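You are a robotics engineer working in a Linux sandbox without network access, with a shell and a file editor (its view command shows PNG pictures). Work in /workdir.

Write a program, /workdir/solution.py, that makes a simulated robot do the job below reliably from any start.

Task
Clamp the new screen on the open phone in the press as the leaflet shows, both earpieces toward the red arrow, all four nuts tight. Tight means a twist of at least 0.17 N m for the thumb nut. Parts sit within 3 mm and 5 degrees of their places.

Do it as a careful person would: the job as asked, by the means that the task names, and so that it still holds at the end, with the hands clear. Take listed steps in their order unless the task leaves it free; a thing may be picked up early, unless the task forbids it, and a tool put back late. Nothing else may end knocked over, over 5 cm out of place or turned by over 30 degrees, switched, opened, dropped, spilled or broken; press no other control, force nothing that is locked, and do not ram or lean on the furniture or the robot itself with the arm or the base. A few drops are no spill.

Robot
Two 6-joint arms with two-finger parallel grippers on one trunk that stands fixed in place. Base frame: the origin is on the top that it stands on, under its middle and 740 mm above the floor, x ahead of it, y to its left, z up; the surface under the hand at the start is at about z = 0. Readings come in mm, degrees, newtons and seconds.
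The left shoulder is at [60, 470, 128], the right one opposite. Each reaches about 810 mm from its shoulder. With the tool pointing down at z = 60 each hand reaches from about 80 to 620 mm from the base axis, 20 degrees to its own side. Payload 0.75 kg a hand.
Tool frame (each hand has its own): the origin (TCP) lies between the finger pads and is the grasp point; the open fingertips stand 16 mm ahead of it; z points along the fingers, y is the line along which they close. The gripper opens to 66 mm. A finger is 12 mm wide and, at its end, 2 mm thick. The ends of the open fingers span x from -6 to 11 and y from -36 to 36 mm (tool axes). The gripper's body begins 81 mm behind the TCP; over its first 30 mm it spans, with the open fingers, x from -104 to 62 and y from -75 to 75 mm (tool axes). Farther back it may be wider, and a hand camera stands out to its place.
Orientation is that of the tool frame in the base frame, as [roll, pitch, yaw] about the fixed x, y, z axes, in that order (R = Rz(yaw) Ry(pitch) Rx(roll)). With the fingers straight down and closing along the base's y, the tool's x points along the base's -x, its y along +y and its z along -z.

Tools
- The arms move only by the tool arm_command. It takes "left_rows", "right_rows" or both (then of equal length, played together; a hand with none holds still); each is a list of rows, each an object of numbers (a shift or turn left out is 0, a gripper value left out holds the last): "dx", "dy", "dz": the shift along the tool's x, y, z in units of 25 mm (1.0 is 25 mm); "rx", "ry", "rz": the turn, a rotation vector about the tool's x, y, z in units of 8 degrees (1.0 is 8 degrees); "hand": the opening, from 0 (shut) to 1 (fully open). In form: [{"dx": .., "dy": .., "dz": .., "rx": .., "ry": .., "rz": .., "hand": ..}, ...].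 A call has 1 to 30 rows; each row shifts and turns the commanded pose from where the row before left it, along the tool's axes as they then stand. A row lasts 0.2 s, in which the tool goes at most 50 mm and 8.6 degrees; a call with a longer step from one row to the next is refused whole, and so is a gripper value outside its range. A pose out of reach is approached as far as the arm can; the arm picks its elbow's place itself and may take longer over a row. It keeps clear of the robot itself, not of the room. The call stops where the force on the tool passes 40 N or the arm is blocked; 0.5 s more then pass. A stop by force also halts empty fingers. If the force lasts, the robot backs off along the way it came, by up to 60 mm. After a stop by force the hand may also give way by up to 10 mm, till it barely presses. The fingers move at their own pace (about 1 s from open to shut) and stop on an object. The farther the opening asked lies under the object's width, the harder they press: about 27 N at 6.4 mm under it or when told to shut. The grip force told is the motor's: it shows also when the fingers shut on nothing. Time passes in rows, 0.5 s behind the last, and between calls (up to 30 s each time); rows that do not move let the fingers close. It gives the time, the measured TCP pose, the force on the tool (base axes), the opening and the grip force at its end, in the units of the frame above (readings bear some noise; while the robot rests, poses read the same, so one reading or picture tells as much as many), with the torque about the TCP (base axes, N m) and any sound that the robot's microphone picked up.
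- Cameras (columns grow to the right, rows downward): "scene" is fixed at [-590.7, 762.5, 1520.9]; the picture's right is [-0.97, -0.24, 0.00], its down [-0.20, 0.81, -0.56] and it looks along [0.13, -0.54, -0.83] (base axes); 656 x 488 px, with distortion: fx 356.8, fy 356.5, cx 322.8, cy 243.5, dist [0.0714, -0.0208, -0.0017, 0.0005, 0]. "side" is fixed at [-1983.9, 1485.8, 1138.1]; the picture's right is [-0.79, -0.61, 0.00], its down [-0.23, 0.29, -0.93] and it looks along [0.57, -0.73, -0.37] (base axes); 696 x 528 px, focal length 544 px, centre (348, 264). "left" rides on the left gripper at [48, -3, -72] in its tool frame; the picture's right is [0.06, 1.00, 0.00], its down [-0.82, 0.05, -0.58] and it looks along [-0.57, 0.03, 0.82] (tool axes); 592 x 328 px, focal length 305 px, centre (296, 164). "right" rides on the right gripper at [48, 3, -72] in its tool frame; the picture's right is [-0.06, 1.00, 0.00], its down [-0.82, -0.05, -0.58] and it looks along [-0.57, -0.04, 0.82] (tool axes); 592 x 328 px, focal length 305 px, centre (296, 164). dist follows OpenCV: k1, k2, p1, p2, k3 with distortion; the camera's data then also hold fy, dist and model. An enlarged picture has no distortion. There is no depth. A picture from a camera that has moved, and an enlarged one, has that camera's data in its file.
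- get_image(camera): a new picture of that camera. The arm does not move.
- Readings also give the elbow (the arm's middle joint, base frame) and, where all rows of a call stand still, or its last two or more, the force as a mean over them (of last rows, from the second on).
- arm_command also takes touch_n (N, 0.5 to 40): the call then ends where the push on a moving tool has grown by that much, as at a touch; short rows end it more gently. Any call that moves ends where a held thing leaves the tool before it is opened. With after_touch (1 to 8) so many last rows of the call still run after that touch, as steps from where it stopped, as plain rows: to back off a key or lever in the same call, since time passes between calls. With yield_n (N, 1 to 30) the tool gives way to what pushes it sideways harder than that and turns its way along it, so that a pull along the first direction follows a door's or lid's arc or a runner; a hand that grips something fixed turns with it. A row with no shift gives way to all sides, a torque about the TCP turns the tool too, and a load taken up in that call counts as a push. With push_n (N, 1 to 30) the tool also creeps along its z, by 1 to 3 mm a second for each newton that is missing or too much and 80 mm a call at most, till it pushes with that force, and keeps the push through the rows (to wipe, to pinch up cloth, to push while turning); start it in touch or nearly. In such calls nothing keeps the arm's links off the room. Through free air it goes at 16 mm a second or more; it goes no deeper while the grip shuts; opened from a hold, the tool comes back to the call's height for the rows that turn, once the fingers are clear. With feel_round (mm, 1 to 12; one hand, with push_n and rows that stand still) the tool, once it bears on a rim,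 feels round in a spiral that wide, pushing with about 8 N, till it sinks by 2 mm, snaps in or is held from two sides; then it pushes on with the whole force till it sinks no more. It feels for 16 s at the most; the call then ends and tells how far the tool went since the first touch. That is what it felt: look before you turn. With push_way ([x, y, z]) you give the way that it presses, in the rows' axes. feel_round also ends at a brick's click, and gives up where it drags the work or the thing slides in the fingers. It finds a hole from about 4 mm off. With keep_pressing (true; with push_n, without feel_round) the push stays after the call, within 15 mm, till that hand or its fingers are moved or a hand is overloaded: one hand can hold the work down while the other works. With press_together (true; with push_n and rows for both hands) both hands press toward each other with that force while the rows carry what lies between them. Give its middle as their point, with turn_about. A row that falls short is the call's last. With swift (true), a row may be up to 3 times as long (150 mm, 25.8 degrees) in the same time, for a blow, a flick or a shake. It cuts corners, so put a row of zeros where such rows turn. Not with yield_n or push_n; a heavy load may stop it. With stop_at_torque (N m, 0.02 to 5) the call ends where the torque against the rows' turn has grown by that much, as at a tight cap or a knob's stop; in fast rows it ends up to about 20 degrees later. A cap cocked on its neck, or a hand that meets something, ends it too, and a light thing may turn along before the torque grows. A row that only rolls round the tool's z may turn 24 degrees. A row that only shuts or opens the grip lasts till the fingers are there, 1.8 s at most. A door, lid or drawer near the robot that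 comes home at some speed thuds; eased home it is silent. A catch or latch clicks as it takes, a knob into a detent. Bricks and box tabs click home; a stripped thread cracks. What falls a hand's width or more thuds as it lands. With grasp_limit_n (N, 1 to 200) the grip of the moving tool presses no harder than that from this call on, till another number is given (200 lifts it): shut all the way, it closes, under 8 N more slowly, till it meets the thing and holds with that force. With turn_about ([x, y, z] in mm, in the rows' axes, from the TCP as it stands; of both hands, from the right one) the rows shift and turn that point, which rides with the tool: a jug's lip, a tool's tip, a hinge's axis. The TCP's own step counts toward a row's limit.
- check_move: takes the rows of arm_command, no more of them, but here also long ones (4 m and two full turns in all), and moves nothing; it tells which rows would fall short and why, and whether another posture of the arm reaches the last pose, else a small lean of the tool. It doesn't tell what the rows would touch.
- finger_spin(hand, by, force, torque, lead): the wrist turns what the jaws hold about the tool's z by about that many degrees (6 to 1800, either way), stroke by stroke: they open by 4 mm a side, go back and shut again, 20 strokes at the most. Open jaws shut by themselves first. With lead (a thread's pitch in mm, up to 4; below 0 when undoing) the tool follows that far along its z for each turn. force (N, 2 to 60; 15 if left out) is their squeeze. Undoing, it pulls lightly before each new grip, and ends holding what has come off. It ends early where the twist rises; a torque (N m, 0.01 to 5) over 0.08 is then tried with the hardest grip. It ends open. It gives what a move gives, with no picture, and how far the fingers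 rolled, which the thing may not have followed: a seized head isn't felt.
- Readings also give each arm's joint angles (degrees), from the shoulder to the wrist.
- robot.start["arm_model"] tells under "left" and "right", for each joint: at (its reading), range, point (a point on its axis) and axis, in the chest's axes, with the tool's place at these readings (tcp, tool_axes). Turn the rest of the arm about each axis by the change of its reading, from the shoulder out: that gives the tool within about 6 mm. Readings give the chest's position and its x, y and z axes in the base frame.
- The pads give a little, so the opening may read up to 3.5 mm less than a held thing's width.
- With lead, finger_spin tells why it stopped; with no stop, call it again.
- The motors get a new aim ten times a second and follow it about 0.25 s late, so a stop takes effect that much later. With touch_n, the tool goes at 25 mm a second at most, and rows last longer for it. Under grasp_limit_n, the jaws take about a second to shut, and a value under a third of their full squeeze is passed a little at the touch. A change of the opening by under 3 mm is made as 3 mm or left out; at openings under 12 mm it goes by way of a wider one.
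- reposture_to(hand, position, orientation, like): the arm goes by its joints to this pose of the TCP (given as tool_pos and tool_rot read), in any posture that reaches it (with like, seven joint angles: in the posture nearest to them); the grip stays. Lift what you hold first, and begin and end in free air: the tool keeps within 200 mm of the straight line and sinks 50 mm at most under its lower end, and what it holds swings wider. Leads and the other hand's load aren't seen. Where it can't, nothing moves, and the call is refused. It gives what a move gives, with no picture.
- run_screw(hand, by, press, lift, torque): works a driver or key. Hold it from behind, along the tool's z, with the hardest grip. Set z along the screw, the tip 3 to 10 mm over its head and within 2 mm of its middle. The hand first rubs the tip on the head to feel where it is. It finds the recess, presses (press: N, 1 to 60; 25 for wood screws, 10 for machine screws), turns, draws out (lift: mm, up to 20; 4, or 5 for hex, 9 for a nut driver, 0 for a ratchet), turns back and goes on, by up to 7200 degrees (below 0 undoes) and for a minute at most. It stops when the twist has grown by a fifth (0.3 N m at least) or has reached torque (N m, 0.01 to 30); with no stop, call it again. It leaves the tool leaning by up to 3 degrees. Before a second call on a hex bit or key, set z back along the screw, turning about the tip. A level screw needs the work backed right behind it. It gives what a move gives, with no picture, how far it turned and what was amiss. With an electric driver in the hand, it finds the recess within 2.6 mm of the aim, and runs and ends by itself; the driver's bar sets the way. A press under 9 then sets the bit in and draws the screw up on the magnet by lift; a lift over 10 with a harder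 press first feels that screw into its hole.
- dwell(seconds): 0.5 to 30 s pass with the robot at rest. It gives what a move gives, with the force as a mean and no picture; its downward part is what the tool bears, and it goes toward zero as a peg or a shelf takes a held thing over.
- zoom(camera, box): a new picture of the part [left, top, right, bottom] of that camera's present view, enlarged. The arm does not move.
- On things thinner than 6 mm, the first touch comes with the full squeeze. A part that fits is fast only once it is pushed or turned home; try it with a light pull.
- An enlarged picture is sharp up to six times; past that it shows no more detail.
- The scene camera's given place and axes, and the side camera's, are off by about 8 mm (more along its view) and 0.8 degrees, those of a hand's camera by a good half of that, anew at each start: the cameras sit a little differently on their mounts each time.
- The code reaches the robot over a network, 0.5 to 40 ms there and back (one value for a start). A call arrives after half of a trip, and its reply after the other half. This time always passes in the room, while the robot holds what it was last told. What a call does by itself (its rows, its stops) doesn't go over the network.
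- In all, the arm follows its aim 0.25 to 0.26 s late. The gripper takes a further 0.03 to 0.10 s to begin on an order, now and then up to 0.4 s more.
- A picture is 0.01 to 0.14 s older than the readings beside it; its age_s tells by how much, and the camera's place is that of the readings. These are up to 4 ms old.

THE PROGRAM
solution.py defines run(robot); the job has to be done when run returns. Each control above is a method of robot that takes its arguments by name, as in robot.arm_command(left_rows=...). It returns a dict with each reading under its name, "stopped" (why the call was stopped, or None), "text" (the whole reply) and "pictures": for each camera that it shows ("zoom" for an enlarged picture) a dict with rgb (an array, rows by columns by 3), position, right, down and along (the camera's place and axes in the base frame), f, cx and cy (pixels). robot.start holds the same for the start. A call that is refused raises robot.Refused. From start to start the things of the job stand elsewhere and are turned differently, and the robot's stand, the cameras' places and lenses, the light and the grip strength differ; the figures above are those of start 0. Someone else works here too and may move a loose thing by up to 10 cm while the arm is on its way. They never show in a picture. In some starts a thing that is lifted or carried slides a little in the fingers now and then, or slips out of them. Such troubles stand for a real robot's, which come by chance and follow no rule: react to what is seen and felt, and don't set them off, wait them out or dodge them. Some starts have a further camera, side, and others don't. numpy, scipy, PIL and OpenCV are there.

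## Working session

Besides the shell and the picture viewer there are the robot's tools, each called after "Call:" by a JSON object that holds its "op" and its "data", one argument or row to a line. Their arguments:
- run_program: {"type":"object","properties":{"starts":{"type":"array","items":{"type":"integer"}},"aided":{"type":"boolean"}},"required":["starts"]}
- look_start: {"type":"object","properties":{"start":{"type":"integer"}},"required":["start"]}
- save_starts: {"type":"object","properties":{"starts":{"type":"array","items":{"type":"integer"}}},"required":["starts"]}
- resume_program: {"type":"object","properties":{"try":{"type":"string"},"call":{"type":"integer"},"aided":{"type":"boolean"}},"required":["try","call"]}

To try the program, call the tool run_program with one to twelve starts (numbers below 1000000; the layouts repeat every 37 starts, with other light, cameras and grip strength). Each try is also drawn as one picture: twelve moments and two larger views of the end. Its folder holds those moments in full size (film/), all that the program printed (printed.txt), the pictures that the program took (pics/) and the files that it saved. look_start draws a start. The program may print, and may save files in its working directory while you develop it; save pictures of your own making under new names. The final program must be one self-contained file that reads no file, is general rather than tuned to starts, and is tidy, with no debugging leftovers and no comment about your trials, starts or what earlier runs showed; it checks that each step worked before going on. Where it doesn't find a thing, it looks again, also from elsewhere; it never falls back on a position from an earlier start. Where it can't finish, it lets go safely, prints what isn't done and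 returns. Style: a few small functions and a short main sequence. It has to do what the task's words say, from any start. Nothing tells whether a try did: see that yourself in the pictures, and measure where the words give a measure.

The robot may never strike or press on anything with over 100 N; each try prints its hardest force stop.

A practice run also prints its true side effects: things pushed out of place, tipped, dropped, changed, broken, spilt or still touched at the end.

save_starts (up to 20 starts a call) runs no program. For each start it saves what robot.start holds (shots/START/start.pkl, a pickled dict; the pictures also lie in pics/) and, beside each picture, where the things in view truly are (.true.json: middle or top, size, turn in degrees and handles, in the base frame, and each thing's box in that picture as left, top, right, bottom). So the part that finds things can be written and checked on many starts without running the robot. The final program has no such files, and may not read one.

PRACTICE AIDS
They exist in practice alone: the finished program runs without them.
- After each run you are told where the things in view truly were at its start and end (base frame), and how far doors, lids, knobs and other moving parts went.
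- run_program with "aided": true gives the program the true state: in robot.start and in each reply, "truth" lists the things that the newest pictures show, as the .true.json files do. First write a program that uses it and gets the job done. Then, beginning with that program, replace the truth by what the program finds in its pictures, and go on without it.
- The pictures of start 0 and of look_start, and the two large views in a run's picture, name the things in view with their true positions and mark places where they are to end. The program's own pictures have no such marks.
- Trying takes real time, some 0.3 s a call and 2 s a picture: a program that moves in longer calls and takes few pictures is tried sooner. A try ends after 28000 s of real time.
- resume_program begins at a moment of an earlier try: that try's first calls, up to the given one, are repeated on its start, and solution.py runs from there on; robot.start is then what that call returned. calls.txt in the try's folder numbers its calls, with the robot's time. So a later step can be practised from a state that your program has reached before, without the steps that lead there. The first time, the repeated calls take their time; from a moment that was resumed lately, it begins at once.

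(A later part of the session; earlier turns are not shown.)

```bash
cd /workdir/dev; cat src/50_world.py src/55_search.py src/60_bench.py src/65_stock.py
```

```text
# ---------------------------------------------------------------- things and the room they take

class Kind:
    """A kind of thing: its size, its looks, and how it is gripped."""

    def __init__(self, name, size, radius, shape=None, turns=(0, 180), hold=0, bite=0, count=1):
        self.name, self.size, self.radius, self.shape, self.count = name, np.array(size, float), radius, shape, count
        self.turns = np.array([flat(yaw=turn) for turn in turns])  # the turns that leave it the same
        self.hold, self.bite = hold, bite  # depth of the grip's middle, and how far the fingertips go past it

    def lying(self, roll=0, yaw=0):
        """The pose of one that is rolled over this far, with its middle at the origin."""
        return flat(yaw=yaw) @ pose(turn=(roll, 0, 0)) @ flat(z=self.size[2] / 2)


ROUND = range(0, 360, 30)
PIN = Kind('guide pin', (10, 10, 44), 5, pin_shape(42), ROUND, 12, 10, 4)
BED = Kind('bed', (121.5, 57.4, 8), 7, slab_shape(RED), hold=3, bite=3.8)
PHONE = Kind('phone', (121.5, 57.4, 8), 7, slab_shape(BLUE, marks=PHONE_MARKS), [0], 3, 3.8)
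SCREEN = Kind('screen', (121.5, 57.4, 3), 7, slab_shape(ANY, marks=SCREEN_MARKS), [0], 1.5, 3)
PAD = Kind('pad', (121.5, 57.4, 8), 7, slab_shape(GREEN), hold=3, bite=3.8)
PLATE = Kind('pressure plate', (121.5, 57.4, 8), 7, slab_shape(ANY), hold=3, bite=3.8)
BAR = Kind('clamp bar', (89.6, 17.6, 10), 2, BAR_TOP, hold=4, bite=4.5, count=2)
NUT = Kind('thumb nut', (25, 25, 14), 12.5, nut_shape, range(15, 360, 30), 4.5, 5.5, 4)
PARTS = [BED, PHONE, SCREEN, PAD, BAR, PLATE, NUT, PIN]
PRESS = Kind('press', (200, 120, PRESS_TOP), 6.5, press_shape, [0])
STUD = Kind('stud', (6, 6, STUD_HEIGHT), 3)
RACK = Kind('rack', (150, 80, 14), 4, face(oblong(150, 80, 4, 4, WOOD)))
TRAY = Kind('tray', (230, 220, 6), 4, face(oblong(230, 220, 4, 6, WOOD)))
LEAFLET = Kind('leaflet', (420, 328, 10), 0)
LEAFLET_SLOPE = pose(turn=(54, 0, 0)) @ flat(y=LEAFLET.size[1] / 2)  # from its foot to its middle
TRAY_RESTS = 14  # the parts lie on blocks of this height
RACK_HOLES = [(x, y, 34) for y in (20, -20) for x in (57, 19, -19, -57)]
TABLE = Kind('table', (4000, 4000, 100), 0)


class Thing:
    def __init__(self, kind, frame):
        self.kind, self.pose, self.seated = kind, frame, False

    def distance(self, points):
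        """How far points are outside the thing (below zero: inside)."""
        half, radius = self.kind.size / 2, self.kind.radius
        beyond = abs(apply(inv(self.pose), points) + half * UP) - half + [radius, radius, 0]
        beside = norm(np.maximum(beyond[..., :2], 0), axis=-1) + np.minimum(beyond[..., :2].max(-1), 0) - radius
        return np.hypot(np.maximum(beside, 0), np.maximum(beyond[..., 2], 0)) + np.minimum(np.maximum(beside, beyond[..., 2]), 0)

    @property
    def middle(self):
        return apply(self.pose, -self.kind.size[2] / 2 * UP)

    def points(self, margin=0):
        """Points on and in the box around the thing."""
        half = self.kind.size / 2
        return apply(self.pose, lattice(-half - margin, half + margin, 9) - half * UP)


def lattice(low, high, pitch):
    axes = [np.linspace(a, b, 2 + int((b - a) / pitch)) for a, b in zip(low, high)]
    return np.stack(np.meshgrid(*axes), -1).reshape(-1, 3)


def post(x, y, radius, height):
    return Thing(Kind('post', (2 * radius, 2 * radius, height), radius), flat(x, y, height))


TIP, PAD_MIDDLE = 16.4, 1.5
FINGER_SECTIONS = np.array([[-81, -40, 35, 42], [-45, -24, 28, 24], [-20, -9, 18, 13], [TIP, -5, 9, 2.5]])  # z, x, x, thickness
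FINGER = np.vstack([lattice((back, 0, z), (front, thickness, z), 6 if z > -40 else 16) for z in np.r_[TIP:-40:-5, -45:-82:-12]
                    for back, front, thickness in [[np.interp(z, *FINGER_SECTIONS[:, [0, k]].T) for k in (1, 2, 3)]]])
HAND = np.vstack([lattice((-108, -79, -111), (66, 79, -77), 18), lattice((32, -20, -77), (66, 20, -54), 18),
                  lattice((-45, -45, -240), (45, 45, -130), 30)])


def hand_points(opening):
    finger = FINGER + [0, opening / 2, 0]
    return np.vstack([finger, finger * [1, -1, 1], HAND])


def clearance(points, obstacles):
    """The least distance of points from the obstacles, up to 20 mm."""
    middle = points.mean(0)
    near = norm(points - middle, axis=1).max() + 20
    return min([thing.distance(points).min() for thing in obstacles if thing.distance(middle) < near] + [20])


# ---------------------------------------------------------------- searching pictures for things

CELL, DIRECTIONS = 2.5, 24
GROUND = np.stack(np.meshgrid(np.arange(-40, 700, CELL), np.arange(-660, 560, CELL), [0.], indexing='ij'), -1)[:, :, 0]


def sharpness(view, points):
    """How well a view shows these points of a level plane."""
    rays = points - view.pose[:3, 3]
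    return (view.shows(view.project(points)) & (rays @ view.pose[:3, 2] > 20)) * -rays[..., 2] / (rays ** 2).sum(-1)


class Chart:
    """The colour steps in one level plane, each cell as the two sharpest views show it."""

    def __init__(self, views, height):
        self.views, self.height, self.responses = views, height, {}
        points, weights, slopes = GROUND + height * UP, [], []
        for view in views:
            blur = max(CELL * view.f / (view.pose[2, 3] - height) / 3, .5)
            image = 2 * np.sqrt(sample(cv2.GaussianBlur(view.rgb, (0, 0), blur), view.project(points)) + 20)
            weights.append(cv2.erode(sharpness(view, points).astype(np.float32), np.ones((3, 3))))
            slopes.append(np.moveaxis(np.gradient(image, axis=(0, 1)), -1, 1))
        order = np.argsort(weights, 0)[:-3:-1]
        self.slopes = np.take_along_axis(np.stack(slopes, 2), order[None, None], 2)
        weights = np.take_along_axis(np.array(weights), order, 0) ** 2
        self.weights = weights / (weights.sum(0) + 1e-12)

    def response(self, direction, tint):
        """Where edges with this outward direction and colour step lie, from 0 to 1."""
        if (direction, *tint) not in self.responses:
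            across, along = np.tensordot(np.float32(about(2, direction * 360 / DIRECTIONS).T[:2, :2]), self.slopes, 1)
            step = np.tensordot(np.float32(tint), across, 1) if tint.any() else abs(across).mean(0)
            step = np.clip(step - abs(along).mean(0), 0, None)
            self.responses[(direction, *tint)] = np.pad(cv2.dilate((self.weights * step / (step + .35)).sum(0), np.ones((2, 2))), 100)
        return self.responses[(direction, *tint)]

    def spots(self, shape, sweep, count):
        """The likeliest places of a shape, turned by up to sweep degrees: pairs of score and pose."""
        rows = shape(1e4 * UP + 1)
        rows = rows[::1 + len(rows) // 80]
        best, yaws = np.zeros((2,) + GROUND.shape[:2], np.float32)
        for yaw in np.arange(0, sweep, np.degrees(2 * CELL / norm(rows[:, :2], axis=1).max())):
            cells = (rows[:, :3] @ about(2, yaw).T / CELL + 100).round().astype(int)
            directions = ((np.degrees(np.arctan2(rows[:, 7], rows[:, 6])) + yaw) * DIRECTIONS / 360).round() % DIRECTIONS
            score = sum(self.response(direction, tint)[i:i + len(GROUND), j:j + GROUND.shape[1]]
                        for (i, j, _), direction, tint in zip(cells, directions, rows[:, 9:])) / len(rows)
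            yaws[score > best], best = yaw, np.maximum(best, score)
        peaks = np.argwhere(best == cv2.dilate(best, np.ones((9, 9))))
        peaks = peaks[np.argsort(-best[tuple(peaks.T)])[:count]]
        return [(best[i, j], flat(*GROUND[i, j, :2] - CELL / 2, self.height, yaws[i, j])) for i, j in peaks]


# ---------------------------------------------------------------- planning

CRUISE = 100  # nothing that travels hangs lower than this
PITCHES = (0, -8, 8, -16, 16, -24, 24, -32, 32, -45, 45, -55, 55)


Move = collections.namedtuple('Move', 'arm grip opening target')


def grip_of(kind, pitch, bite, shift=0):
    """The tool's pose in the frame of a thing that it grips."""
    middle = 0 if kind is NUT and not pitch else PAD_MIDDLE
    return flat(shift, 0, -kind.hold) @ DOWN @ pose(turn=(0, pitch, 0)) @ flat(-middle, 0, bite - TIP)


class Bench:
    """The arms and all that stands around them."""

    def __init__(self, robot):
        self.robot = robot
        self.arms = [Arm(robot, side) for side in ('right', 'left')]
        self.press, self.things, self.surveys = None, [], 0
        self.hints, self.ghosts = [], []  # where parts may stand, and finds that a close look did not bear out
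        self.fixtures = [Thing(TABLE, flat()), post(0, 0, 52, 50), post(0, 0, 36, 100), post(0, 0, 26, 600)]
        for arm in self.arms:
            x, y, _ = arm.links.shoulder
            self.fixtures += [post(x, y, 112, 20), post(x, y, 80, 170)]
            arm.home = flat(x + 260, y, 230) @ DOWN

    def loose(self, kind):
        return [thing for thing in self.things if thing.kind is kind and not thing.seated]

    def missing(self, kind):
        return kind.count - sum(thing.kind is kind for thing in self.things)

    def tall(self):
        return [thing for thing in self.obstacles() if thing.kind is not TABLE and thing.points()[:, 2].max() > CRUISE - 10]

    def obstacles(self, but=None):
        return [thing for thing in self.fixtures + self.things if thing is not but and not any(thing is arm.load for arm in self.arms)]

    def strain(self, arm, tools):
        """How awkward poses are for an arm (infinite out of reach)."""
        q = arm.joints_for(tools)
        tilt = np.degrees(np.arccos(np.clip(-tools[..., 2, 2], -1, 1)))
        cost = tilt / 8 + abs(q[..., 5]) / 90 + np.maximum(50 - q[..., 2], 0) / 12
        return np.where(arm.reaches(tools) & (tilt < 60) & (abs(tools[..., 2, 1]) < .3), cost, np.inf)

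    def best_pose(self, arm, tools, lift, opening, obstacles):
        """Cost and index of the best among poses that the hand comes down to from lift mm above."""
        costs = np.maximum(self.strain(arm, tools), self.strain(arm, raised(tools, lift)))
        points, best = hand_points(opening), (np.inf, 0)
        for index in np.argsort(costs):
            if costs[index] >= best[0]:
                break
            hand = apply(tools[index], points)
            if clearance(hand, obstacles) > .7:
                best = min(best, (costs[index] + max(7 - clearance(hand + 6 * UP, obstacles), 0) / 2, index))
        return best

    def plan(self, thing, targets, lift, arms, upright=False):
        """The best move that carries a thing to one of these targets, or None.  upright: with the tool along its z."""
        kind, obstacles, width, best = thing.kind, self.obstacles(thing), thing.kind.size[1], (np.inf, None)
        lean = max(lean_of(thing.pose), lean_of(targets[0]))
        pitches = [0] if upright else PITCHES if lean < 15 else sorted(range(-174, 181, 6), key=abs)
        shifts = (0, 12, -12, 24, -24) if kind.size[0] > 50 else [0]
        sets = [kind.turns] if len(kind.turns) > 1 else [kind.turns, kind.turns @ flat(yaw=180)]
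        for shallow, gap, shift, pitch, arm, turns in itertools.product((0, 1.5, 3, 5, 8, 11), (6, 3.5), shifts, pitches, arms, sets):
            cost = abs(shift) / 5 + shallow / 3 + (6 - gap) / 3
            if cost + (abs(pitch) / 4 if lean < 15 else 0) >= best[0] or shallow > kind.bite + 2.5:
                continue
            grip, opening = grip_of(kind, pitch, kind.bite - shallow, shift), min(width + 2 * gap, FULL_OPENING)
            places = (targets[:, None] @ turns).reshape(-1, 4, 4)
            if cost + self.strain(arm, places @ grip).min() >= best[0]:
                continue
            take, i = self.best_pose(arm, thing.pose @ turns @ grip, 15, opening, obstacles)
            if cost + take < best[0]:
                put, j = self.best_pose(arm, places @ grip, lift, width + 6, obstacles)
                if cost + take + put < best[0]:
                    best = cost + take + put, Move(arm, turns[i] @ grip, opening, places[j] @ inv(turns[i]))
        return best[1]

    def plan_aside(self, thing, arms):
        """The best move that sets a thing down in a free place near the press, as upright as it can, or None."""
        kind, spots = thing.kind, lattice((110, -420, 10), (410, 300, 10), 20)[::2]
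        room = np.min([other.distance(spots) for other in self.obstacles(thing) if other.kind is not TABLE], 0)
        spots = spots[(room > norm(kind.size[:2]) / 2 + 22) & (norm(spots - thing.middle, axis=1) > 35)] * [1, 1, 0]
        shoulder = min((arm.links.shoulder for arm in self.arms), key=lambda at: norm(at - self.press[:3, 3]))
        spots = spots[np.argsort(np.maximum(norm(spots - shoulder, axis=1), 500) + norm(spots - thing.middle, axis=1) / 4)]
        roll = 90 if lean_of(thing.pose) > 115 else 0
        height = (kind.size[1] - .8 if roll else kind.size[2]) / 2
        for batch in np.array_split(spots[:80], 8):
            targets = [pose(spot + height * UP) @ kind.lying(roll, yaw) @ kind.turns[0]
                       for spot in batch for yaw in range(0, 360 if roll else 180 if kind.size[0] > 50 else 1, 30)]
            move = targets and self.plan(thing, np.array(targets), 15, arms)
            if move:
                return move

    # ------------------------------------------------------------ moving about

    def outline(self, arm, opening=None):
        """Points of the hand and its load, in the tool's frame."""
        points = hand_points(max(opening or 0, arm.opening))
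        return np.vstack([points, Thing(arm.load.kind, arm.hold).points()]) if arm.load else points

    def travel(self, arm, goal, opening=None):
        """Go up, across and down to a pose; the other arm makes room first."""
        for other in self.arms:
            if other is not arm and apart(other.tool, other.home) > 30:
                self.cross(other, other.home)
        self.cross(arm, goal, opening)

    def cross(self, arm, goal, opening=None):
        points, tall = self.outline(arm, opening), self.tall()
        start, end = (arm.leaned(raised(tool, max(CRUISE - apply(tool, points)[:, 2].min(), 0))) for tool in (arm.tool, goal))
        if start[2, 3] > arm.tool[2, 3] + 3:
            arm.glide(start, 20)
        hubs = [pose(arm.links.shoulder * [1, .55, 0] + [190, 0, max(tool[2, 3], 160)] - tool[:3, 3]) @ tool for tool in (start, end)]
        courses = [sum((arm.course(a, b) for a, b in zip(stops, stops[1:])), [])
                   for stops in ([start, end], [start, hubs[0], end], [start, hubs[1], end], [start, *hubs, end])]
        rooms = [min(clearance(apply(arm.tool_at(q), points), tall) for q in course) for course in courses[:1]]
        if rooms[0] < 15:
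            rooms += [min(clearance(apply(arm.tool_at(q), points), tall) for q in course) - 3 for course in courses[1:]]
            log('   rooms', np.array(rooms))
        if not (arm.follow(courses[np.argmax(rooms)], opening) and (end is goal or arm.glide(goal, 15))):
            raise Trouble('the %s arm was stopped on its way' % arm.side)

    def vantages(self, arm, point, distance=190):
        cases = itertools.product(range(-150, 151, 30), (0, -15, 15, -30), (0,))
        tools = np.array([vantage(arm, point, bearing(arm, point) + yaw, pitch, roll, distance) for yaw, pitch, roll in cases])
        points, obstacles = self.outline(arm, FULL_OPENING), self.obstacles()
        return np.array([tool for tool in tools[arm.reaches(tools)] if clearance(apply(tool, points), obstacles) > 10])


# ---------------------------------------------------------------- taking stock

LEVELS = [((10, 21), (3, 3, .7, .3, .3, 3), True),  # chart heights and doubt for parts that rest level,
          (range(10, 90, 11), (4, 4, 4, 8, 8, 4), False)]  # and for those that lean or have fallen


def best_views(bench, views, point):
    """The three views that show a point best."""
    sharp, tall = np.array([sharpness(view, point[None])[0] for view in views]), bench.tall()
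    seeing = (views[i] for i in np.argsort(-sharp) if sharp[i])
    return list(itertools.islice((view for view in seeing if clearance(np.linspace(point, view.pose[:3, 3], 40), tall) > 0), 3))


def block(views, thing, others, within=60):
    """Tell the views what may hide a part of this thing."""
    near = [other for other in others if other.kind is not TABLE and other.distance(thing.points()).min() < within]
    for view in views:
        view.blockers = near


def overlaps(thing, others, depth):
    """Whether a thing reaches this deep into another one, or another's middle lies in it."""
    points = thing.points(-thing.kind.radius / 3)
    return any(other.distance(points).min() < -depth or thing.distance(other.middle) < 0
               or other.distance(thing.middle) < 1 for other in others)


def examine(bench, thing, guesses, views, doubt):
    """The best fit of a thing's shape from these guesses."""
    block(views, thing, [other for other in bench.obstacles(thing) if other.kind is not STUD or thing.kind is not NUT], 40)
    return max((Fit(thing.kind.shape, guess, views, doubt) for guess in guesses), key=lambda fit: fit.merit)


def support(things, point):
    """The height of the topmost of these things at a place."""
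    return max(TRAY_RESTS if thing.kind is TRAY else thing.pose[2, 3] for thing in things
               if thing.distance(np.r_[point[:2], thing.pose[2, 3]]) < 3)


def admit(bench, kind, candidates, views, doubt, solid):
    """Add the best of some candidates, pairs of score and pose, to the things that are known."""
    rated = []
    for score, frame in candidates:
        seeing = best_views(bench, views, Thing(kind, frame).middle)
        if seeing:
            fit = examine(bench, Thing(kind, frame), [frame, frame @ flat(yaw=180)][:1 + (len(kind.turns) == 1)], seeing, doubt)
            doubts = sum(ghost.kind is kind and apart(ghost.pose, fit.pose) < 10 for ghost in bench.ghosts)
            rated.append((score + fit.merit - .2 * doubts, Thing(kind, fit.pose), score))
        if len(rated) > 2 * kind.count + 3:
            break
    for rating, thing, score in sorted(rated, key=lambda pair: -pair[0]):
        log('   candidate', kind.name, thing.pose[:3, 3].round(), round(lean_of(thing.pose)), round(rating, 2), round(score, 2), overlaps(thing, solid + bench.things, 3))
        if bench.missing(kind) and rating > (1.1 if kind is NUT else 1.25) and not overlaps(thing, solid + bench.things, 3):
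            bench.things.append(thing)


def candidates(bench, kind, charts, resting):
    """The likeliest free places in some charts."""
    height = kind.size.min()
    lying = flat(z=-height / 2) @ kind.lying(90 if kind is PIN else 0)
    sweep = 1 if kind is NUT else 360 / min(len(kind.turns), 2)
    spots = [spot for chart in charts for spot in chart.spots(placed(kind.shape, lying), sweep, 50)]
    grounds = bench.fixtures + [thing for thing in bench.things if thing.seated or kind is NUT]
    for score, frame in sorted(spots, key=lambda spot: -spot[0]):
        drop = frame[2, 3] - height - support(grounds, frame[:3, 3]) if resting else 0
        frame = raised(frame, -drop) @ lying
        if abs(drop) < 9 and not overlaps(Thing(kind, frame), bench.obstacles(), 4):
            yield score, frame


def take_stock(bench, views):
    """Find the loose parts: first where they were last known, then all over the bench."""
    known = [(.55, thing) for thing in bench.things if not thing.seated] + [(.75, thing) for thing in bench.hints]
    bench.things = [thing for thing in bench.things if thing.seated]
    chart = functools.cache(lambda height: Chart(views, height))
    for kind in PARTS:
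        admit(bench, kind, [(score, thing.pose) for score, thing in known if thing.kind is kind], views, (2, 2, 1, .5, .5, 3), [])
    for (heights, doubt, resting), kind in itertools.product(LEVELS, PARTS):
        if bench.missing(kind):
            admit(bench, kind, candidates(bench, kind, map(chart, heights), resting), views, doubt, bench.fixtures)
    log('STOCK', [(t.kind.name[-4:], *t.middle.round().astype(int).tolist(), round(lean_of(t.pose))) for t in bench.things if not t.seated and t.kind is not PIN], 'missing', [k.name for k in PARTS if bench.missing(k)])
    DATA.append(('stock', [pack(v) for v in views] if bench.surveys > 1 else None, [(t.kind.name, t.pose, t.seated) for t in bench.things]))


def find_fixtures(views, known):
    """The leaflet, the tray and the rack."""
    chart, found = Chart(views, 10), []
    for kind, shape, sweep in ((LEAFLET, LEAFLET_FOOT, 360), (TRAY, TRAY.shape, 180), (RACK, RACK.shape, 180)):
        spot = next(spot for _, spot in chart.spots(shape, sweep, 50) if clearance(spot[None, :3, 3], known + found) > 5)
        fit = Fit(shape, spot, views, (4, 4, 4, .1, .1, 2))
        log('  fixture', kind.name, twist(inv(known[0].pose) @ fit.pose).round(), round(fit.merit, 2))
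        if fit.merit < .3:
            raise Trouble('the %s is not to be seen' % kind.name)
        frame = flat(*fit.pose[:2, 3], kind.size[2], yaw_of(fit.pose))
        found.append(Thing(kind, frame @ LEAFLET_SLOPE if kind is LEAFLET else frame))
    return found
```

```bash
cd /workdir/dev; cat src/66_survey.py src/70_handling.py src/75_nuts.py src/80_job.py
```

```text
# ---------------------------------------------------------------- looking around

SURVEY_SHIFTS = np.array([[0, 0, 0], [-35, -70, 0], [25, 70, 0], [-60, 50, -20], [20, -30, -20]])


def look_around(bench):
    """Pictures of the whole bench: each hand rolls its camera round above one half, each time from elsewhere."""
    views, shift = [], SURVEY_SHIFTS[bench.surveys % len(SURVEY_SHIFTS)]
    bench.surveys += 1
    for arm in bench.arms:
        side = np.sign(arm.links.shoulder[1])
        place = np.array([270, 220 * side - 50, 240]) + shift
        for yaw in (150, 90, 30, -30, -90, -150):
            bench.travel(arm, flat(*place, bearing(arm, place) - side * yaw) @ DOWN, FULL_OPENING)
            views.append(arm.picture())
    return views


def search_press(views):
    """The press's pose as the best of these views shows it, or None."""
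    fits = [sight(press_shape, spot @ flat(yaw=yaw), view, (12, 12, 8, 3, 3, 3))[0] for view in views
            for _, spot in Chart([view], PRESS_TOP).spots(press_shape, 360, 2) for yaw in (0, 180)]
    best = max(fits, key=lambda fit: fit.count * fit.match)
    return best.pose if best.match > .7 and best.count > 60 else None


def calibrate_on_press(bench, press, survey):
    """Look at the press from many sides with each hand, and calibrate by that; returns the press's pose."""
    views, fingers = {arm: [] for arm in bench.arms}, {}
    for arm in bench.arms[::-1]:
        for number, tool in enumerate(calibration_poses(arm, press)):
            if number:
                arm.glide(tool)
            else:
                bench.travel(arm, tool)
            views[arm].append(arm.picture())
        fingers[arm] = sight_fingers(views[arm] + [view for view in survey if view.arm is arm])
    for attempt in range(3):
        sightings = {arm: [seen for view in views[arm] for seen in [sight_press(view, press)] if seen] for arm in bench.arms}
        log('sightings', [len(seen) for seen in sightings.values()], [f is not None for f in fingers.values()])
        for arm in bench.arms:
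            if len(sightings[arm]) < 3:
                finds = ((view, search_press([view])) for view in views[arm])
                sightings[arm] = [seen for view, at in finds if at is not None for seen in [sight_press(view, at)] if seen]
        if min(map(len, sightings.values())) < (6 if attempt == 2 else 1):
            raise Trouble('the press is not seen well enough')
        press, close = calibrate(press, sightings, fingers), sum(views.values(), [])
        for view in close + survey:
            view.place()
        press = max(press, press @ flat(yaw=180), key=lambda at: Fit(press_shape, at, close, [.5] * 6, [3, 2], False).count)
    KEEP.update(sv=[pack(v) for v in survey], cv=[pack(v) for v in close], press=press, cal={a.side: (a.offsets, a.mount, a.base) for a in bench.arms})
    return press


def get_bearings(bench):
    """Find the press, calibrate the arms on it, and find all else."""
    survey = look_around(bench)
    rough = search_press(survey)
    if rough is None:
        raise Trouble('the press is not to be seen')
    press = calibrate_on_press(bench, flat(*rough[:2, 3], PRESS_TOP, yaw_of(rough)), survey)
    fixtures = [Thing(PRESS, press)] + [Thing(STUD, press @ flat(*at, STUD_HEIGHT)) for at in STUDS]
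    fixtures += find_fixtures(survey, fixtures)
    bench.press, bench.fixtures = press, bench.fixtures + fixtures
    bench.hints = ([Thing(PIN, fixtures[-1].pose @ flat(*at)) for at in RACK_HOLES]
                   + [Thing(PIN, press @ flat(*at, PIN_HEIGHT)) for at in HOLES])
    take_stock(bench, survey)
    if any(map(bench.missing, PARTS)):
        take_stock(bench, survey + look_around(bench))
    return True


# ---------------------------------------------------------------- taking things up and setting them down

PADS = flat(PAD_MIDDLE, 0, 10)  # a held thing pivots about this point of the tool
NUDGES = [(0, 0), (0, 0), (.8, 0), (-.8, 0), (0, .8), (0, -.8), (1.2, 1.2), (-1.2, -1.2)]


def refit(bench, thing, views, shift, tilt, others=()):
    """Correct a thing's pose by these views; False if they do not show it there.  others: further guesses."""
    doubt = (shift, shift, shift, tilt, tilt, 10 if thing.kind is NUT else tilt)
    fit = examine(bench, thing, [thing.pose, *others], views, doubt)
    log('  refit', thing.kind.name, twist(inv(thing.pose) @ fit.pose).round(1), 'z', fit.pose[2, 3].round(1), 'lean', round(lean_of(fit.pose)), round(fit.match, 2), round(fit.worst, 2), int(fit.count))
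    DATA.append(('refit', thing.kind.name, thing.pose, fit.pose, doubt, [pack(view) for view in views], names(views[0].blockers), fit.merit))
    rivals = [other for other in bench.things if other is not thing]
    if fit.merit > .55 and fit.worst > .42 and not overlaps(Thing(thing.kind, fit.pose), rivals, 4):
        thing.pose = fit.pose
    return thing.pose is fit.pose


def identify(bench, thing, view):
    """Find out just how a thing lies that is known only roughly; False if it is not there."""
    kind, middle = thing.kind, pose(thing.middle)
    if kind is not NUT:
        return refit(bench, thing, [view], 4, 3) or refit(bench, thing, [view], 6, 10)
    flipped = middle @ kind.lying(180)
    if refit(bench, thing, [view], 3.5, 3, [middle @ kind.lying(), flipped]) and thing_matches(thing, view):
        return True
    return refit(bench, thing, [view], 4, 12, [raised(middle, 4) @ kind.lying(roll, yaw)
                                               for roll in (30, 60, 90, 120, 150) for yaw in range(0, 360, 30)])


def thing_matches(thing, view):
    return Fit(thing.kind.shape, thing.pose, [view], [.1] * 6, [2], False).match > .78


def look_over(bench, arm, thing, tool):
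    """Look closely at a thing and its neighbours, from near a pose of the tool; returns the view."""
    vantages = bench.vantages(arm, thing.middle)
    if not len(vantages):
        raise Trouble('the %s cannot be looked at' % thing.kind.name)
    nearness = abs(arm.joints_for(vantages) - arm.joints_for(tool)) @ [1, 1, 1, 1, 1, .5]
    for vantage_point in vantages[np.argsort(nearness)[[0, min(5, len(vantages) - 1)]]]:
        bench.travel(arm, vantage_point, FULL_OPENING)
        view = arm.close_up(thing.points(30))
        if identify(bench, thing, view):
            for other in bench.things:
                if other is not thing and not other.seated and other.kind is NUT and thing.distance(other.middle) < 35:
                    identify(bench, other, view)
            return view
    bench.ghosts.append(thing)
    raise Trouble('the %s is not where it was' % thing.kind.name)


def check_grip(arm, kind):
    if not -4.5 < arm.opening - kind.size[1] < 2.5:
        raise Trouble('the fingers do not hold the %s' % kind.name)


def refit_hold(bench, arm):
    """Correct where the load sits in the fingers; returns how far it has pivoted."""
    kind, shape = arm.load.kind, arm.load.kind.shape
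    check_grip(arm, kind)
    if kind in (BED, PAD):
        shape = slab_shape(RED if kind is BED else GREEN, arm.opening + .4)
    held = Thing(kind, arm.tool @ arm.hold)
    view = arm.close_up(held.points(6))
    block([view], held, bench.obstacles(), 20)
    for wide in (1, 3):
        doubt = np.array([2.5 * wide, .6, 1.5 * wide, 1, 5 * wide, 8 if kind is NUT else 1.5])
        fit = Fit(placed(shape, inv(PADS) @ arm.hold), view.tool @ PADS, [view], doubt)
        change = inv(view.tool @ PADS) @ fit.pose
        log('  hold', twist(change).round(1), round(fit.match, 2), int(fit.count), 'opening', arm.opening)
        DATA.append(('hold', kind.name, held.pose, fit.pose @ inv(PADS) @ arm.hold, None, [pack(view)], names(view.blockers), fit.merit))
        if fit.match > .6 and fit.count > 13:
            arm.hold = PADS @ change @ inv(PADS) @ arm.hold
            return twist(change)[4]
    return 0


def pick_up(bench, thing, move, view):
    arm, kind = move.arm, thing.kind
    bench.travel(arm, arm.leaned(raised(thing.pose @ move.grip, 32)), move.opening)
    if not refit(bench, thing, [view, arm.close_up(thing.points(8))], 1.5, 1.5):
        raise Trouble('the %s is no longer where it was' % kind.name)
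    tool = thing.pose @ move.grip
    arm.hover(raised(tool, min(thing.points()[:, 2].max() - apply(tool, TIP * UP)[2] + 4, 24)), .9)
    if not arm.sink(tool, 9):
        raise Trouble('the fingers do not get down beside the %s' % kind.name)
    arm.set_fingers(0)
    log('  shut', arm.opening, arm.tool[:3, 3] - tool[:3, 3], arm.reply[arm.side + '_finger_force'])
    check_grip(arm, kind)
    slip = twist(inv(arm.tool) @ tool) * [1, 0, 1, 0, 1, 0]
    arm.load, arm.hold = thing, pose(slip[:3], slip[3:]) @ inv(move.grip)
    arm.rise(15)


def lower_into(bench, arm, target, gates=()):
    """Bring the load down to its place.  gates: how high above that its underside enters something narrow."""
    kind, top, shift = arm.load.kind, max([*gates, 2]), np.zeros(3)
    foot = -kind.size[2] * UP
    bench.travel(arm, arm.leaned(raised(target @ inv(arm.hold), top + 13)))
    for nudge in NUDGES:
        refit_hold(bench, arm)
        goal = pose(shift + [*nudge, 0]) @ target @ inv(arm.hold)
        if not arm.reaches(goal):
            break
        arm.hover(raised(goal, top + 3.5), .45 if gates else 1.5, apply(arm.hold, foot))
        for gate in gates:
            sunk, pivot = arm.sink(raised(goal, max(gate - 5, 0))), refit_hold(bench, arm)
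            log('  gate', gate, sunk, apply(inv(target) @ arm.tool @ arm.hold, foot) - foot)
            if not sunk or abs(pivot) > 3:
                break
        else:
            arm.sink(raised(goal, -2))
            if arm.tool[2, 3] < goal[2, 3] + 3.5 or not gates:
                return
        if kind.size[0] > 100 and abs(pivot) > 3 and gate != top:
            shift = shift - np.sign(pivot) * 1.2 * unit(arm.tool[:3, 0] * [1, 1, 0])
        arm.rise(goal[2, 3] + top + 9 - arm.tool[2, 3])
    raise Trouble('the %s does not go into its place' % kind.name)


def let_go(arm):
    """Open the fingers and draw the hand clear."""
    if arm.load:
        arm.load.pose, arm.load = arm.tool @ arm.hold, None
    arm.set_fingers(arm.opening + 10)
    arm.rise(14)
    arm.glide(arm.leaned(raised(arm.tool, 38)), 15, FULL_OPENING)


def put_aside(bench, thing):
    """Move a thing to a free place, where it is easy to take; False if it cannot be gripped."""
    move = bench.plan_aside(thing, bench.arms)
    if not move:
        return False
    log('ASIDE', thing.kind.name, move.arm.side, thing.middle.round(), round(lean_of(thing.pose)), move.arm.reply['clock'])
    view = look_over(bench, move.arm, thing, thing.pose @ move.grip)
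    move = bench.plan_aside(thing, [move.arm])
    if move and not riders(bench, thing):
        log('  grip', twist(move.grip @ DOWN).round(), move.opening, 'to', twist(move.target).round())
        pick_up(bench, thing, move, view)
        lower_into(bench, move.arm, move.target)
        let_go(move.arm)
    return True


def neighbours(bench, thing, within):
    """The loose things near a thing, nearest first."""
    gaps = {other: thing.distance(other.points(-other.kind.radius / 4)).min() for other in bench.things
            if other is not thing and not other.seated}
    return sorted((other for other in gaps if gaps[other] < within), key=gaps.get)


def riders(bench, thing):
    """The things that lie on a thing or lean on it."""
    return [other for other in neighbours(bench, thing, 3.5) if apply(inv(thing.pose), other.middle)[2] > 1 and other.middle[2] > thing.middle[2] + 3]


# ---------------------------------------------------------------- turning the nuts

THREAD_PITCH, NUT_OPENING = 1, 42
SNUG, TIGHT = .2, .27  # N m: where a fast stroke stops, and the reading that is past the twist asked for


def roll_range(bench, arm, nut):
    """Between which angles the last joint can roll, from where it is, with the hand above a nut."""
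    low, high = arm.links.limits[:, 5] + [14, -10]
    q, points, tall = arm.joints_for(raised(arm.tool, nut.pose[2, 3] + 6 - arm.tool[2, 3])), hand_points(NUT_OPENING), bench.tall()
    blocked = [roll for roll in np.arange(low, high, 10) if clearance(apply(arm.tool_at(np.r_[q[:5], roll]), points), tall) < 5]
    return (max([low] + [roll + 10 for roll in blocked if roll < q[5]]),
            min([high] + [roll - 10 for roll in blocked if roll >= q[5]]))


def turn_nut(arm, nut, degrees, **limits):
    """False if the twist stopped the turn."""
    before = arm.q[5]
    free = arm.roll(degrees, **limits)
    turned = arm.q[5] - before
    nut.pose = nut.pose @ flat(z=-THREAD_PITCH * turned / 360, yaw=-turned)
    log('   turn %.0f' % turned, free, 'q6 %.0f' % arm.q[5], 'tq', arm.reply[arm.side + '_ft_torque'][2], 'op', arm.opening, (inv(nut.pose) @ arm.tool @ flat(z=6.4))[:3, 3].round(1), arm.reply[arm.side + '_contact_force'], arm.reply['clock'])
    return free


def regrip(arm, nut, low):
    """Open the fingers, roll them back and shut them on two flats of the nut."""
    tools = nut.pose @ NUT.turns @ grip_of(NUT, 0, NUT.bite)
    rolls = arm.joints_for(tools)[:, 5]
    first = np.where(rolls > low, rolls, np.inf).argmin()
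    arm.set_fingers(NUT_OPENING)
    arm.roll(rolls[first] - arm.q[5])
    arm.hover(tools[first], 1.1)
    arm.set_fingers(0)
    check_grip(arm, NUT)


def resists(arm, nut):
    """Turn a nut on in small steps; True once it bears the full twist over two of them."""
    twists = [0]
    while len(twists) < 11 and min(twists[-2:]) < TIGHT:
        turn_nut(arm, nut, 5)
        twists.append(arm.reply[arm.side + '_ft_torque'][2])
    return min(twists[-2:]) >= TIGHT


def look_at_nut(bench, arm, nut):
    """See how high a nut sits on its stud and how it is turned."""
    stud = min((bench.press @ flat(*at) for at in STUDS), key=lambda stud: apart(stud, nut.pose))
    if not (refit(bench, nut, [arm.close_up(nut.points(10))], 2, 1.5) and apart(nut.pose, stud) < 4):
        nut.seated = False
        raise Trouble('a nut is not on its stud')
    ray = arm.tool[:3] @ arm.mount[:, 3] - nut.pose[:3, 3]
    log('  nut', (nut.pose - stud)[:3, 3], 'yaw %.1f' % (yaw_of(nut.pose) % 30), 'ray', ray.round())
    nut.pose = flat(*stud[:2, 3], nut.pose[2, 3], yaw_of(nut.pose))


def screw(bench, nut, strokes, tighten):
    """Turn a nut by some strokes, or till it is tight; returns how far it went, or None if it isn't tight."""
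    move = bench.plan(nut, nut.pose[None], 15, bench.arms, True)
    if not move:
        raise Trouble('a nut is out of reach')
    arm = move.arm
    log('SCREW', arm.side, nut.pose[:3, 3].round(1), tighten, arm.reply['clock'])
    bench.travel(arm, arm.leaned(raised(nut.pose @ move.grip, 22)), NUT_OPENING)
    look_at_nut(bench, arm, nut)
    arm.glide(raised(nut.pose @ move.grip, 12), 5)
    (low, high), start, snug, travel = roll_range(bench, arm, nut), nut.pose[2, 3], tighten, None
    for _ in range(strokes):
        regrip(arm, nut, low)
        if snug and resists(arm, nut):
            travel = (start - nut.pose[2, 3]) / THREAD_PITCH * 360
            break
        snug = not turn_nut(arm, nut, high - arm.q[5], stop_at_torque=SNUG)
    let_go(arm)
    log('SCREWED', travel, low, high)
    look_at_nut(bench, arm, nut)
    return travel


def tighten_nuts(bench):
    """Tighten the nuts crosswise; True if none of them had any way left to go."""
    nuts = [thing for thing in bench.things if thing.kind is NUT and thing.seated]
    places = [apply(inv(bench.press), nut.middle) for nut in nuts]
    order = sorted(range(len(nuts)), key=lambda i: (places[i][0] * places[i][1] > 0, places[i][0] > 0))
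    travels = [screw(bench, nuts[i], 12, True) for i in order]
    return len(nuts) == NUT.count and all(travel is not None and travel < 45 for travel in travels)


# ---------------------------------------------------------------- the job

def assembly(press):
    """The leaflet's steps: each kind of part with its places and its gates (see lower_into)."""
    steps, height = [(PIN, [press @ flat(*at, PIN_HEIGHT) for at in HOLES], [12])], 0
    for kind in (BED, PHONE, SCREEN, PAD, PLATE):
        steps.append((kind, [press @ flat(z=height + kind.size[2])], [STUD_HEIGHT - height, PIN_HEIGHT - height]))
        height += kind.size[2]
    steps.append((BAR, [press @ flat(x, 0, height + BAR.size[2], 90) for x, _ in STUDS[::2]], [STUD_HEIGHT - height]))
    steps.append((NUT, [press @ flat(*at, STUD_HEIGHT + NUT.size[2] - 2.6) for at in STUDS], [2.6]))
    return steps


def sits_at(thing, place):
    """Whether a thing is seen to sit in a place; if so, it counts as seated there."""
    kind = thing.kind
    errors = [twist(inv(place @ turn) @ thing.pose) for turn in kind.turns]
    x, y, z, *tilt, yaw = min(errors, key=lambda error: abs(error[5]))
    log('  sits', kind.name, np.round([x, y, z, *tilt, yaw], 1))
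    if kind in (PIN, NUT):
        thing.seated = np.hypot(x, y) < 3 and -9 < z < 3 and norm(tilt) < 7
    else:
        thing.seated = np.hypot(x, y) < 4 and abs(z) < 3.2 and norm([*tilt, yaw]) < 2.8
    if thing.seated:
        thing.pose = flat(*place[:2, 3], thing.pose[2, 3], yaw_of(thing.pose)) if kind is NUT else place
    return thing.seated


def make_way(bench, thing):
    """Move what keeps a thing from being carried to its place: what lies on it, itself, or its neighbours."""
    if not any(put_aside(bench, other) for other in riders(bench, thing) or [thing] + neighbours(bench, thing, 40)):
        raise Trouble('the %s cannot be gripped' % thing.kind.name)


def install(bench, kind, places, gates):
    """Do the next thing toward filling these places; True once they are all filled."""
    free = np.array([place for place in places if not any(
        thing.kind is kind and thing.seated and apart(thing.pose, place) < 5 for thing in bench.things)])
    if not len(free):
        return True
    things = sorted(bench.loose(kind), key=lambda thing: (lean_of(thing.pose) > 15, apart(thing.pose, bench.press)))
    if not things:
        raise Trouble('a %s is not to be seen' % kind.name)
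    plan = functools.partial(bench.plan, targets=free, lift=gates[0] + 10, upright=kind is NUT)
    moves = ((thing, plan(thing, arms=bench.arms)) for thing in things if not riders(bench, thing))
    thing, move = next((pair for pair in moves if pair[1]), (things[0], None))
    if not move:
        return make_way(bench, thing)
    arm = move.arm
    log('PICK', kind.name, arm.side, arm.reply['clock'])
    view = look_over(bench, arm, thing, thing.pose @ move.grip)
    if sits_at(thing, min(free, key=lambda place: apart(place, thing.pose))) or riders(bench, thing):
        return False
    move = plan(thing, arms=[arm])
    if not move:
        return False
    log('  grip', twist(move.grip @ DOWN).round(), move.opening, arm.joints_for(thing.pose @ move.grip).round(), arm.joints_for(move.target @ move.grip).round())
    pick_up(bench, thing, move, view)
    lower_into(bench, arm, move.target, gates)
    if kind is NUT:
        thing.pose, arm.load = move.target @ flat(yaw=yaw_of(inv(move.target) @ arm.tool @ arm.hold)), None
        turn_nut(arm, thing, roll_range(bench, arm, thing)[1] - arm.q[5], stop_at_torque=SNUG)
    let_go(arm)
    if not (refit(bench, thing, [arm.close_up(thing.points(10))], 2, 2)
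            and sits_at(thing, min(free, key=lambda place: apart(place, thing.pose)))):
        raise Trouble('the %s does not sit in its place' % kind.name)
    log('DONE', kind.name, arm.reply['clock'])
    if kind is NUT:
        screw(bench, thing, 4, False)


def clamp(bench, *step):
    return install(bench, *step) and tighten_nuts(bench)


def free_hands(bench):
    """Put back what a hand still holds, and take the hands clear."""
    for arm in bench.arms:
        arm.bias = np.zeros(6)
        thing, arm.load = arm.load, None
        arm.read(bench.robot.dwell(seconds=1))
        arm.sync()
        if thing and abs(arm.opening - thing.kind.size[1]) < 4.5:
            arm.load = thing
            with contextlib.suppress(Trouble):
                lower_into(bench, arm, thing.pose, [10] if thing.kind is PIN and lean_of(thing.pose) < 15 else [])
        elif thing:
            thing.pose = arm.tool @ arm.hold
        if apart(arm.tool, arm.home) > 30 or arm.opening < 60:
            let_go(arm)
            bench.cross(arm, arm.home, FULL_OPENING)


def persist(bench, step, *details):
    """Repeat a step until it is done; after any trouble, free the hands and take stock anew."""
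    troubles = []
    for _ in range(30):
        try:
            if troubles and troubles[-1]:
                free_hands(bench)
                if bench.press is not None:
                    take_stock(bench, look_around(bench))
                troubles.append(None)
            if step(bench, *details):
                return
        except Trouble as trouble:
            log('TROUBLE', trouble, max(arm.reply['clock'] for arm in bench.arms))
            troubles.append(trouble)
            if sum(map(bool, troubles)) > 7:
                raise
    raise Trouble('a step does not come to an end')


def run(robot):
    bench = Bench(robot)
    try:
        free_hands(bench)
        persist(bench, get_bearings)
        *stack, nuts = assembly(bench.press)
        for step in stack:
            persist(bench, install, *step)
        persist(bench, clamp, *nuts)
        log('FINISHED')
    except Trouble as trouble:
        seated = [thing.kind for thing in bench.things if thing.seated]
        left = [kind.name for kind in PARTS if seated.count(kind) < kind.count]
        print('Not done: %s, as %s.' % (', '.join(left + ['tightening the nuts']), trouble))
    except Exception:
        import traceback; log(traceback.format_exc()); print(traceback.format_exc()[-600:])
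    pickle.dump(dict(KEEP, start={k: (v if k != 'pictures' else {c: {x: y for x, y in p.items() if x != 'rgb'} for c, p in v.items()}) for k, v in robot.start.items()}, data=DATA, fixtures=names(bench.fixtures)), open('log.pkl', 'wb'))
    with contextlib.suppress(Trouble):
        free_hands(bench)
```

```bash
cd /workdir/dev; cat lib.py mock.py mk.py d6.py d2.py; cat ed.py; ls; ls ../runs | tail -30
```

```text
import glob,pickle,os,sys,time
_d=os.path.dirname(os.path.abspath(__file__))
for _f in sorted(glob.glob(_d+'/src/*.py')): exec(compile(open(_f).read(),_f,'exec'))
np.set_printoptions(precision=2,suppress=True,linewidth=200)
def draw(view,shape,frame,scale=2,im=None,col=(0,255,0),gamma=.7):
    if im is None: im=cv2.resize(((view.rgb[...,::-1]/255)**gamma*255).astype(np.uint8),None,fx=scale,fy=scale,interpolation=cv2.INTER_CUBIC)
    if shape is None: return im
    p,uv,n,t=outline_in(view,shape,frame)
    if len(p):
        s,ok=find_edges(view,uv,n,t,2)
        for a,b,c in zip(uv,s,ok): cv2.circle(im,tuple((a*scale-.5).round().astype(int).tolist()),1,col if c and abs(b)<.9 else (0,0,255),-1)
    return im
def sheet(ims,cols,path):
    h=max(i.shape[0] for i in ims);w=max(i.shape[1] for i in ims)
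    ims=[cv2.copyMakeBorder(i,0,h-i.shape[0],0,w-i.shape[1],0) for i in ims]
    ims=ims+[np.zeros_like(ims[0])]*(-len(ims)%cols)
    cv2.imwrite(path,np.vstack([np.hstack(ims[i:i+cols]) for i in range(0,len(ims),cols)]))
def rd(r,h):
    t=np.eye(4);t[:3,3]=r[h+'_tool_pos'];t[:3,:3]=Rotation.from_euler('xyz',r[h+'_tool_rot'],degrees=True).as_matrix();return t
class FakeRobot:
    def __init__(s,start): s.start=start
def load(path):
    D=pickle.load(open(path,'rb'));r=FakeRobot(D['start']);A={}
    for s in('left','right'):
        a=A[s]=Arm(r,s)
        if 'cal' in D: a.offsets,a.mount,b=D['cal'][s];a.base=pose(b) if len(b)==3 else b
    def un(p,at=None):
        if p is None:return None
        a=A[p['side']];a.q=p['q'];a.opening=p['opening'];v=View(a,p)
        return v if at is None else View(a,p,FINEST_SCALE*norm(at-v.pose[:3,3])/p['f'])
    return D,A,un
from lib import *
import json
class Mock:
    def __init__(s,start):
        s.start=start;s.r=dict(start);s.P={h:rd(start,h) for h in('left','right')};s.r['stopped']=None;s.r['text']='';s.r['clock']=0
    def rep(s):
        for h,P in s.P.items(): s.r[h+'_tool_pos']=P[:3,3];s.r[h+'_tool_rot']=Rotation.from_matrix(P[:3,:3]).as_euler('xyz',degrees=True)
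        return dict(s.r)
    def arm_command(s,**k):
        for h in s.P:
            for r in k.get(h+'_rows',[]):
                s.P[h]=s.P[h]@pose([r.get(a,0)*25 for a in('dx','dy','dz')],[r.get(a,0)*8 for a in('rx','ry','rz')]);s.r['clock']+=.2
                if 'hand' in r:s.r[h+'_opening']=r['hand']*66
        s.r['clock']+=.5;return s.rep()
    def reposture_to(s,hand,position,orientation,like):
        s.P[hand]=pose(position,Rotation.from_euler('xyz',orientation,degrees=True).as_rotvec(degrees=True));return s.rep()
KINDS={'press bed':BED,'open phone':PHONE,'new screen':SCREEN,'press pad':PAD,'pressure plate':PLATE,'clamp bar':BAR,'thumb nut':NUT,'guide pin':PIN}
def truth_pose(t):
    y=t['yaw']+(90 if t['name']=='clamp bar' else 180)
    return pose(t['centre'])@flat(yaw=y)@pose(turn=(t['tilt'],0,0))@flat(z=t['size'][2]/2)
def truths(s):
    out=[]
    for f in glob.glob(f'/workdir/shots/{s}/pics/*.true.json'):
        T=json.load(open(f));T=T if isinstance(T,list) else T.get('things',T)
        for t in T:
            if not any(t['name']==u['name'] and t['centre']==u['centre'] for u in out):out.append(t)
    return out
def bench(s):
    st=pickle.load(open(f'/workdir/shots/{s}/start.pkl','rb'));b=Bench(Mock(st));T=truths(s)
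    c=np.array([t for t in T if t['name']=='new screen'][0]['centre'])*[1,1,0]+[-42,-219,18];press=b.press=flat(*c,90)
    b.fixtures+=[Thing(PRESS,press),Thing(RACK,press@flat(-225,-110,-4)),Thing(TRAY,press@flat(255,-40,-12))]+[Thing(STUD,press@flat(*at,STUD_HEIGHT)) for at in STUDS]
    L=[t for t in T if t['name']=='leaflet'][0]['centre'];b.fixtures.append(Thing(LEAFLET,flat(*L,-90)@pose(turn=(54,0,0))))
    b.things=[Thing(KINDS[t['name']],truth_pose(t)) for t in T if t['name'] in KINDS and t['name']!='guide pin']
    b.things+=[Thing(PIN,press@flat(-169-38*i,-132,30)) for i in range(4)]
    return b
def log(*a):print(*a)
import lib;lib.log=log
if __name__=='__main__':
  for s in map(int,sys.argv[1:]):
    b=bench(s);print('==',s,b.press[:2,3]);of=lambda k:[t for t in b.things if t.kind is k and not t.seated];todo=[(PIN,b.press@flat(*at,32),22,PITCHES) for at in HOLES];z=0
    for k in(BED,PHONE,SCREEN,PAD,PLATE):todo.append((k,b.press@flat(z=z+k.size[2]),STUD_HEIGHT-z+8,PITCHES));z+=k.size[2]
    todo+=[(BAR,b.press@flat(x,0,45,90),25,PITCHES) for x in(38.3,-38.3)]+[(NUT,b.press@flat(*at,59),15,(0,)) for at in STUDS];out=[]
    for k,tg,lift,ps in todo:
        if not of(k):continue
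        t=of(k)[0];t0=time.time();P=b.plan(t,tg[None],lift,pitches=ps);dt=time.time()-t0
        if P:
            arm,g,o,T=P;d=twist(inv(DOWN)@inv(flat(yaw=yaw_of(g@DOWN)))@g);out.append(f'{k.name[-5:]}:{arm.side[0]} p{d[4]:.0f} o{o:.0f} z{g[2,3]:.1f} {dt:.1f}s')
            V=b.vantages(arm,t.pose[:3,3]);b.travel(arm,raised(t.pose@g,20),o);arm.load=t;arm.hold=inv(g);b.travel(arm,arm.leaned(raised(T@g,lift)));arm.load=None
            if len(V)<6:out.append(f'V{len(V)}')
        else: out.append(f'{k.name[-5:]}:NONE{t.pose[:3,3].round()} {dt:.1f}s')
        t.pose=tg;t.seated=True
    print(' | '.join(out))
# dry run of the experiment against the kinematic mock, with vision stubbed out
from mock import *
import lib
src=open('../solution.py').read();G={};exec(compile(src,'solution','exec'),G);G['log']=lambda *a:print(*a) if str(a[0]).startswith(('PICK','DONE','TROUB','Trace')) else None
st=pickle.load(open(f'/workdir/shots/{sys.argv[1]}/start.pkl','rb'));st['truth']=truths(int(sys.argv[1]))
class M(Mock):
    Refused=KeyError
    def dwell(s,seconds):return s.rep()
    def get_image(s,camera):return dict(pictures=st['pictures'])
    def zoom(s,camera,box):return dict(pictures=dict(zoom=st['pictures'][camera]))
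    def finger_spin(s,**k):return dict(s.rep(),text='twist')
G['sight_press']=lambda *a:None;G['calibrate']=lambda p,*a:p;G['refit']=lambda *a:True;rh=G['refit_hold']
def hold(b,a):a.opening=a.load.kind.size[1];h=a.hold;rh(b,a);a.hold=h;return 0
G['refit_hold']=hold;G['Arm'].aim_for=lambda s,q,w:q
G['run'](M(st));os.remove('log.pkl')
from d2 import *
import lib
def mk(st):
    run='018' if os.path.exists(f'../runs/018_start{st}') else '016'
    D,A,un=load(f'../runs/{run}_start{st}/log.pkl');V=[un(p) for p in D['sv']];b=Bench(FakeRobot(D['start']));b.arms=[A['right'],A['left']];P=b.press=D['press']
    b.fixtures+=[Thing(PRESS,P)]+[Thing(STUD,P@flat(*at,STUD_HEIGHT)) for at in STUDS]
    T=[(KINDS[t['name']],truth_pose(t)) for t in D.get('truth',D['start']['truth']) if t['name'] in KINDS];return b,V,T,D,un
if __name__=='__main__':
  for st in map(int,sys.argv[1:]):
    L=[];lib.log=lambda *a:L.append(a)
    b,V,T,D,un=mk(st);t0=time.time();find_fixtures(b,V);take_stock(b,V);o=[]
    print('==',st,'%.0fs'%(time.time()-t0),[(int(a[2][0]),float(a[3])) for a in L if 'fixture' in a[0]],'missing',[k.name for k in PARTS if b.missing(k)])
    for k in PARTS:
        r=''
        for a in L:
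            if 'cand' in a[0] and a[1]==k.name and not a[6] and a[4]>1.1:
                true=any(kk is k and norm(q[:2,3]-a[2][:2])<16 for kk,q in T);took=any(t.kind is k and norm(t.pose[:3,3]-a[2])<1 for t in b.things)
                r+=' %.0f+%.0f%s%s'%(a[5]*100,(a[4]-a[5])*100,'*'*true,'' if took else 'x')+('(z%.0f,l%d)'%(a[2][2],a[3]) if took and (a[3]>6 or k in(NUT,PLATE) and abs(a[2][2]-k.size[2])>3) else '')
        if k is not PIN or '(' in r or 'x' in r:o.append(k.name[-4:]+r)
    print('  ',' |'.join(o))
from lib import *
from mock import KINDS,truth_pose
def data(st):
    D,A,un=load(f'../runs/018_start{st}/log.pkl');return D,A,[un(p) for p in D['sv']],[un(p) for p in D['cv']]
if __name__=='__main__':
  for st in map(int,sys.argv[1:]):
    D,A,V,C=data(st);t0=time.time();ch={};P=D['press'];T=[(KINDS[t['name']],truth_pose(t)) for t in D['truth'] if t['name'] in KINDS]+[(PRESS,P),(RACK,P@flat(-225,-110)),(TRAY,P@flat(255,-40))];out=[]
    for k,h,sw,n in((PRESS,18,360,1),(TRAY,10,180,1),(RACK,10,180,1),(BED,18,180,1),(PAD,18,180,1),(PHONE,18,360,1),(SCREEN,18,360,1),(PLATE,10,180,5),(BAR,10,180,2),(NUT,10,1,6)):
        if h not in ch:ch[h]=Chart(V,h)
        S=ch[h].spots(k.shape,sw,n+1)
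        out.append(k.name[-5:]+' '+' '.join('%.0f%s'%(s*100,'*' if any(kk is k and apart(p,q)<14 for kk,q in T) else '') for s,p in S))
    print(st,' | '.join(out),'%.1fs'%(time.time()-t0))
def sub(f,a,b,n=1):
    f=f if '/' in f or not f[0].isdigit() else 'src/'+f
    s=open(f).read();assert a in s,(f,a);assert n==0 or s.count(a)==n,(f,a,s.count(a));open(f,'w').write(s.replace(a,b))
def between(f,a,z,b):
    f='src/'+f;s=open(f).read();i=s.index(a);j=s.index(z,i+1) if z else len(s);open(f,'w').write(s[:i]+b+s[j:])
a1.py
a10.py
a11.py
a12.py
a13.py
a14.py
a15.py
a16.py
a17.py
a2.py
a3.py
a4.py
a5.py
a6.py
a7.py
a8.py
a9.py
b1.py
b10.py
b11.py
b12.py
b2.py
b3.py
b4.py
b5.py
b6.py
b7.py
b8.py
b9.py
build.sh
c1.py
c2.py
c3.py
c4.py
c5.py
c6.py
d1.py
d10.py
d11.py
d12.py
d13.py
d14.py
d15.py
d16.py
d2.py
d3.py
d4.py
d5.py
d6.py
d7.py
d8.py
d9.py
e1.py
e2.py
e3.py
e4.py
e5.py
e6.py
e7.py
e8.py
e9.py
ed.py
kin.py
lib.py
mk.py
mkres.py
mock.py
pl.py
res.py
sight014.pkl
src
v0.py
x0.py
012_start3
013_start3
013_start4
014_start18
014_start2
014_start6
015_start3
015_start4
015_start6
016_start12
016_start14
016_start16
016_start18
016_start19
016_start4
016_start6
016_start8
017_start12
018_start0
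018_start1
018_start10
018_start11
018_start13
018_start15
018_start17
018_start2
018_start3
018_start5
018_start7
018_start9
```

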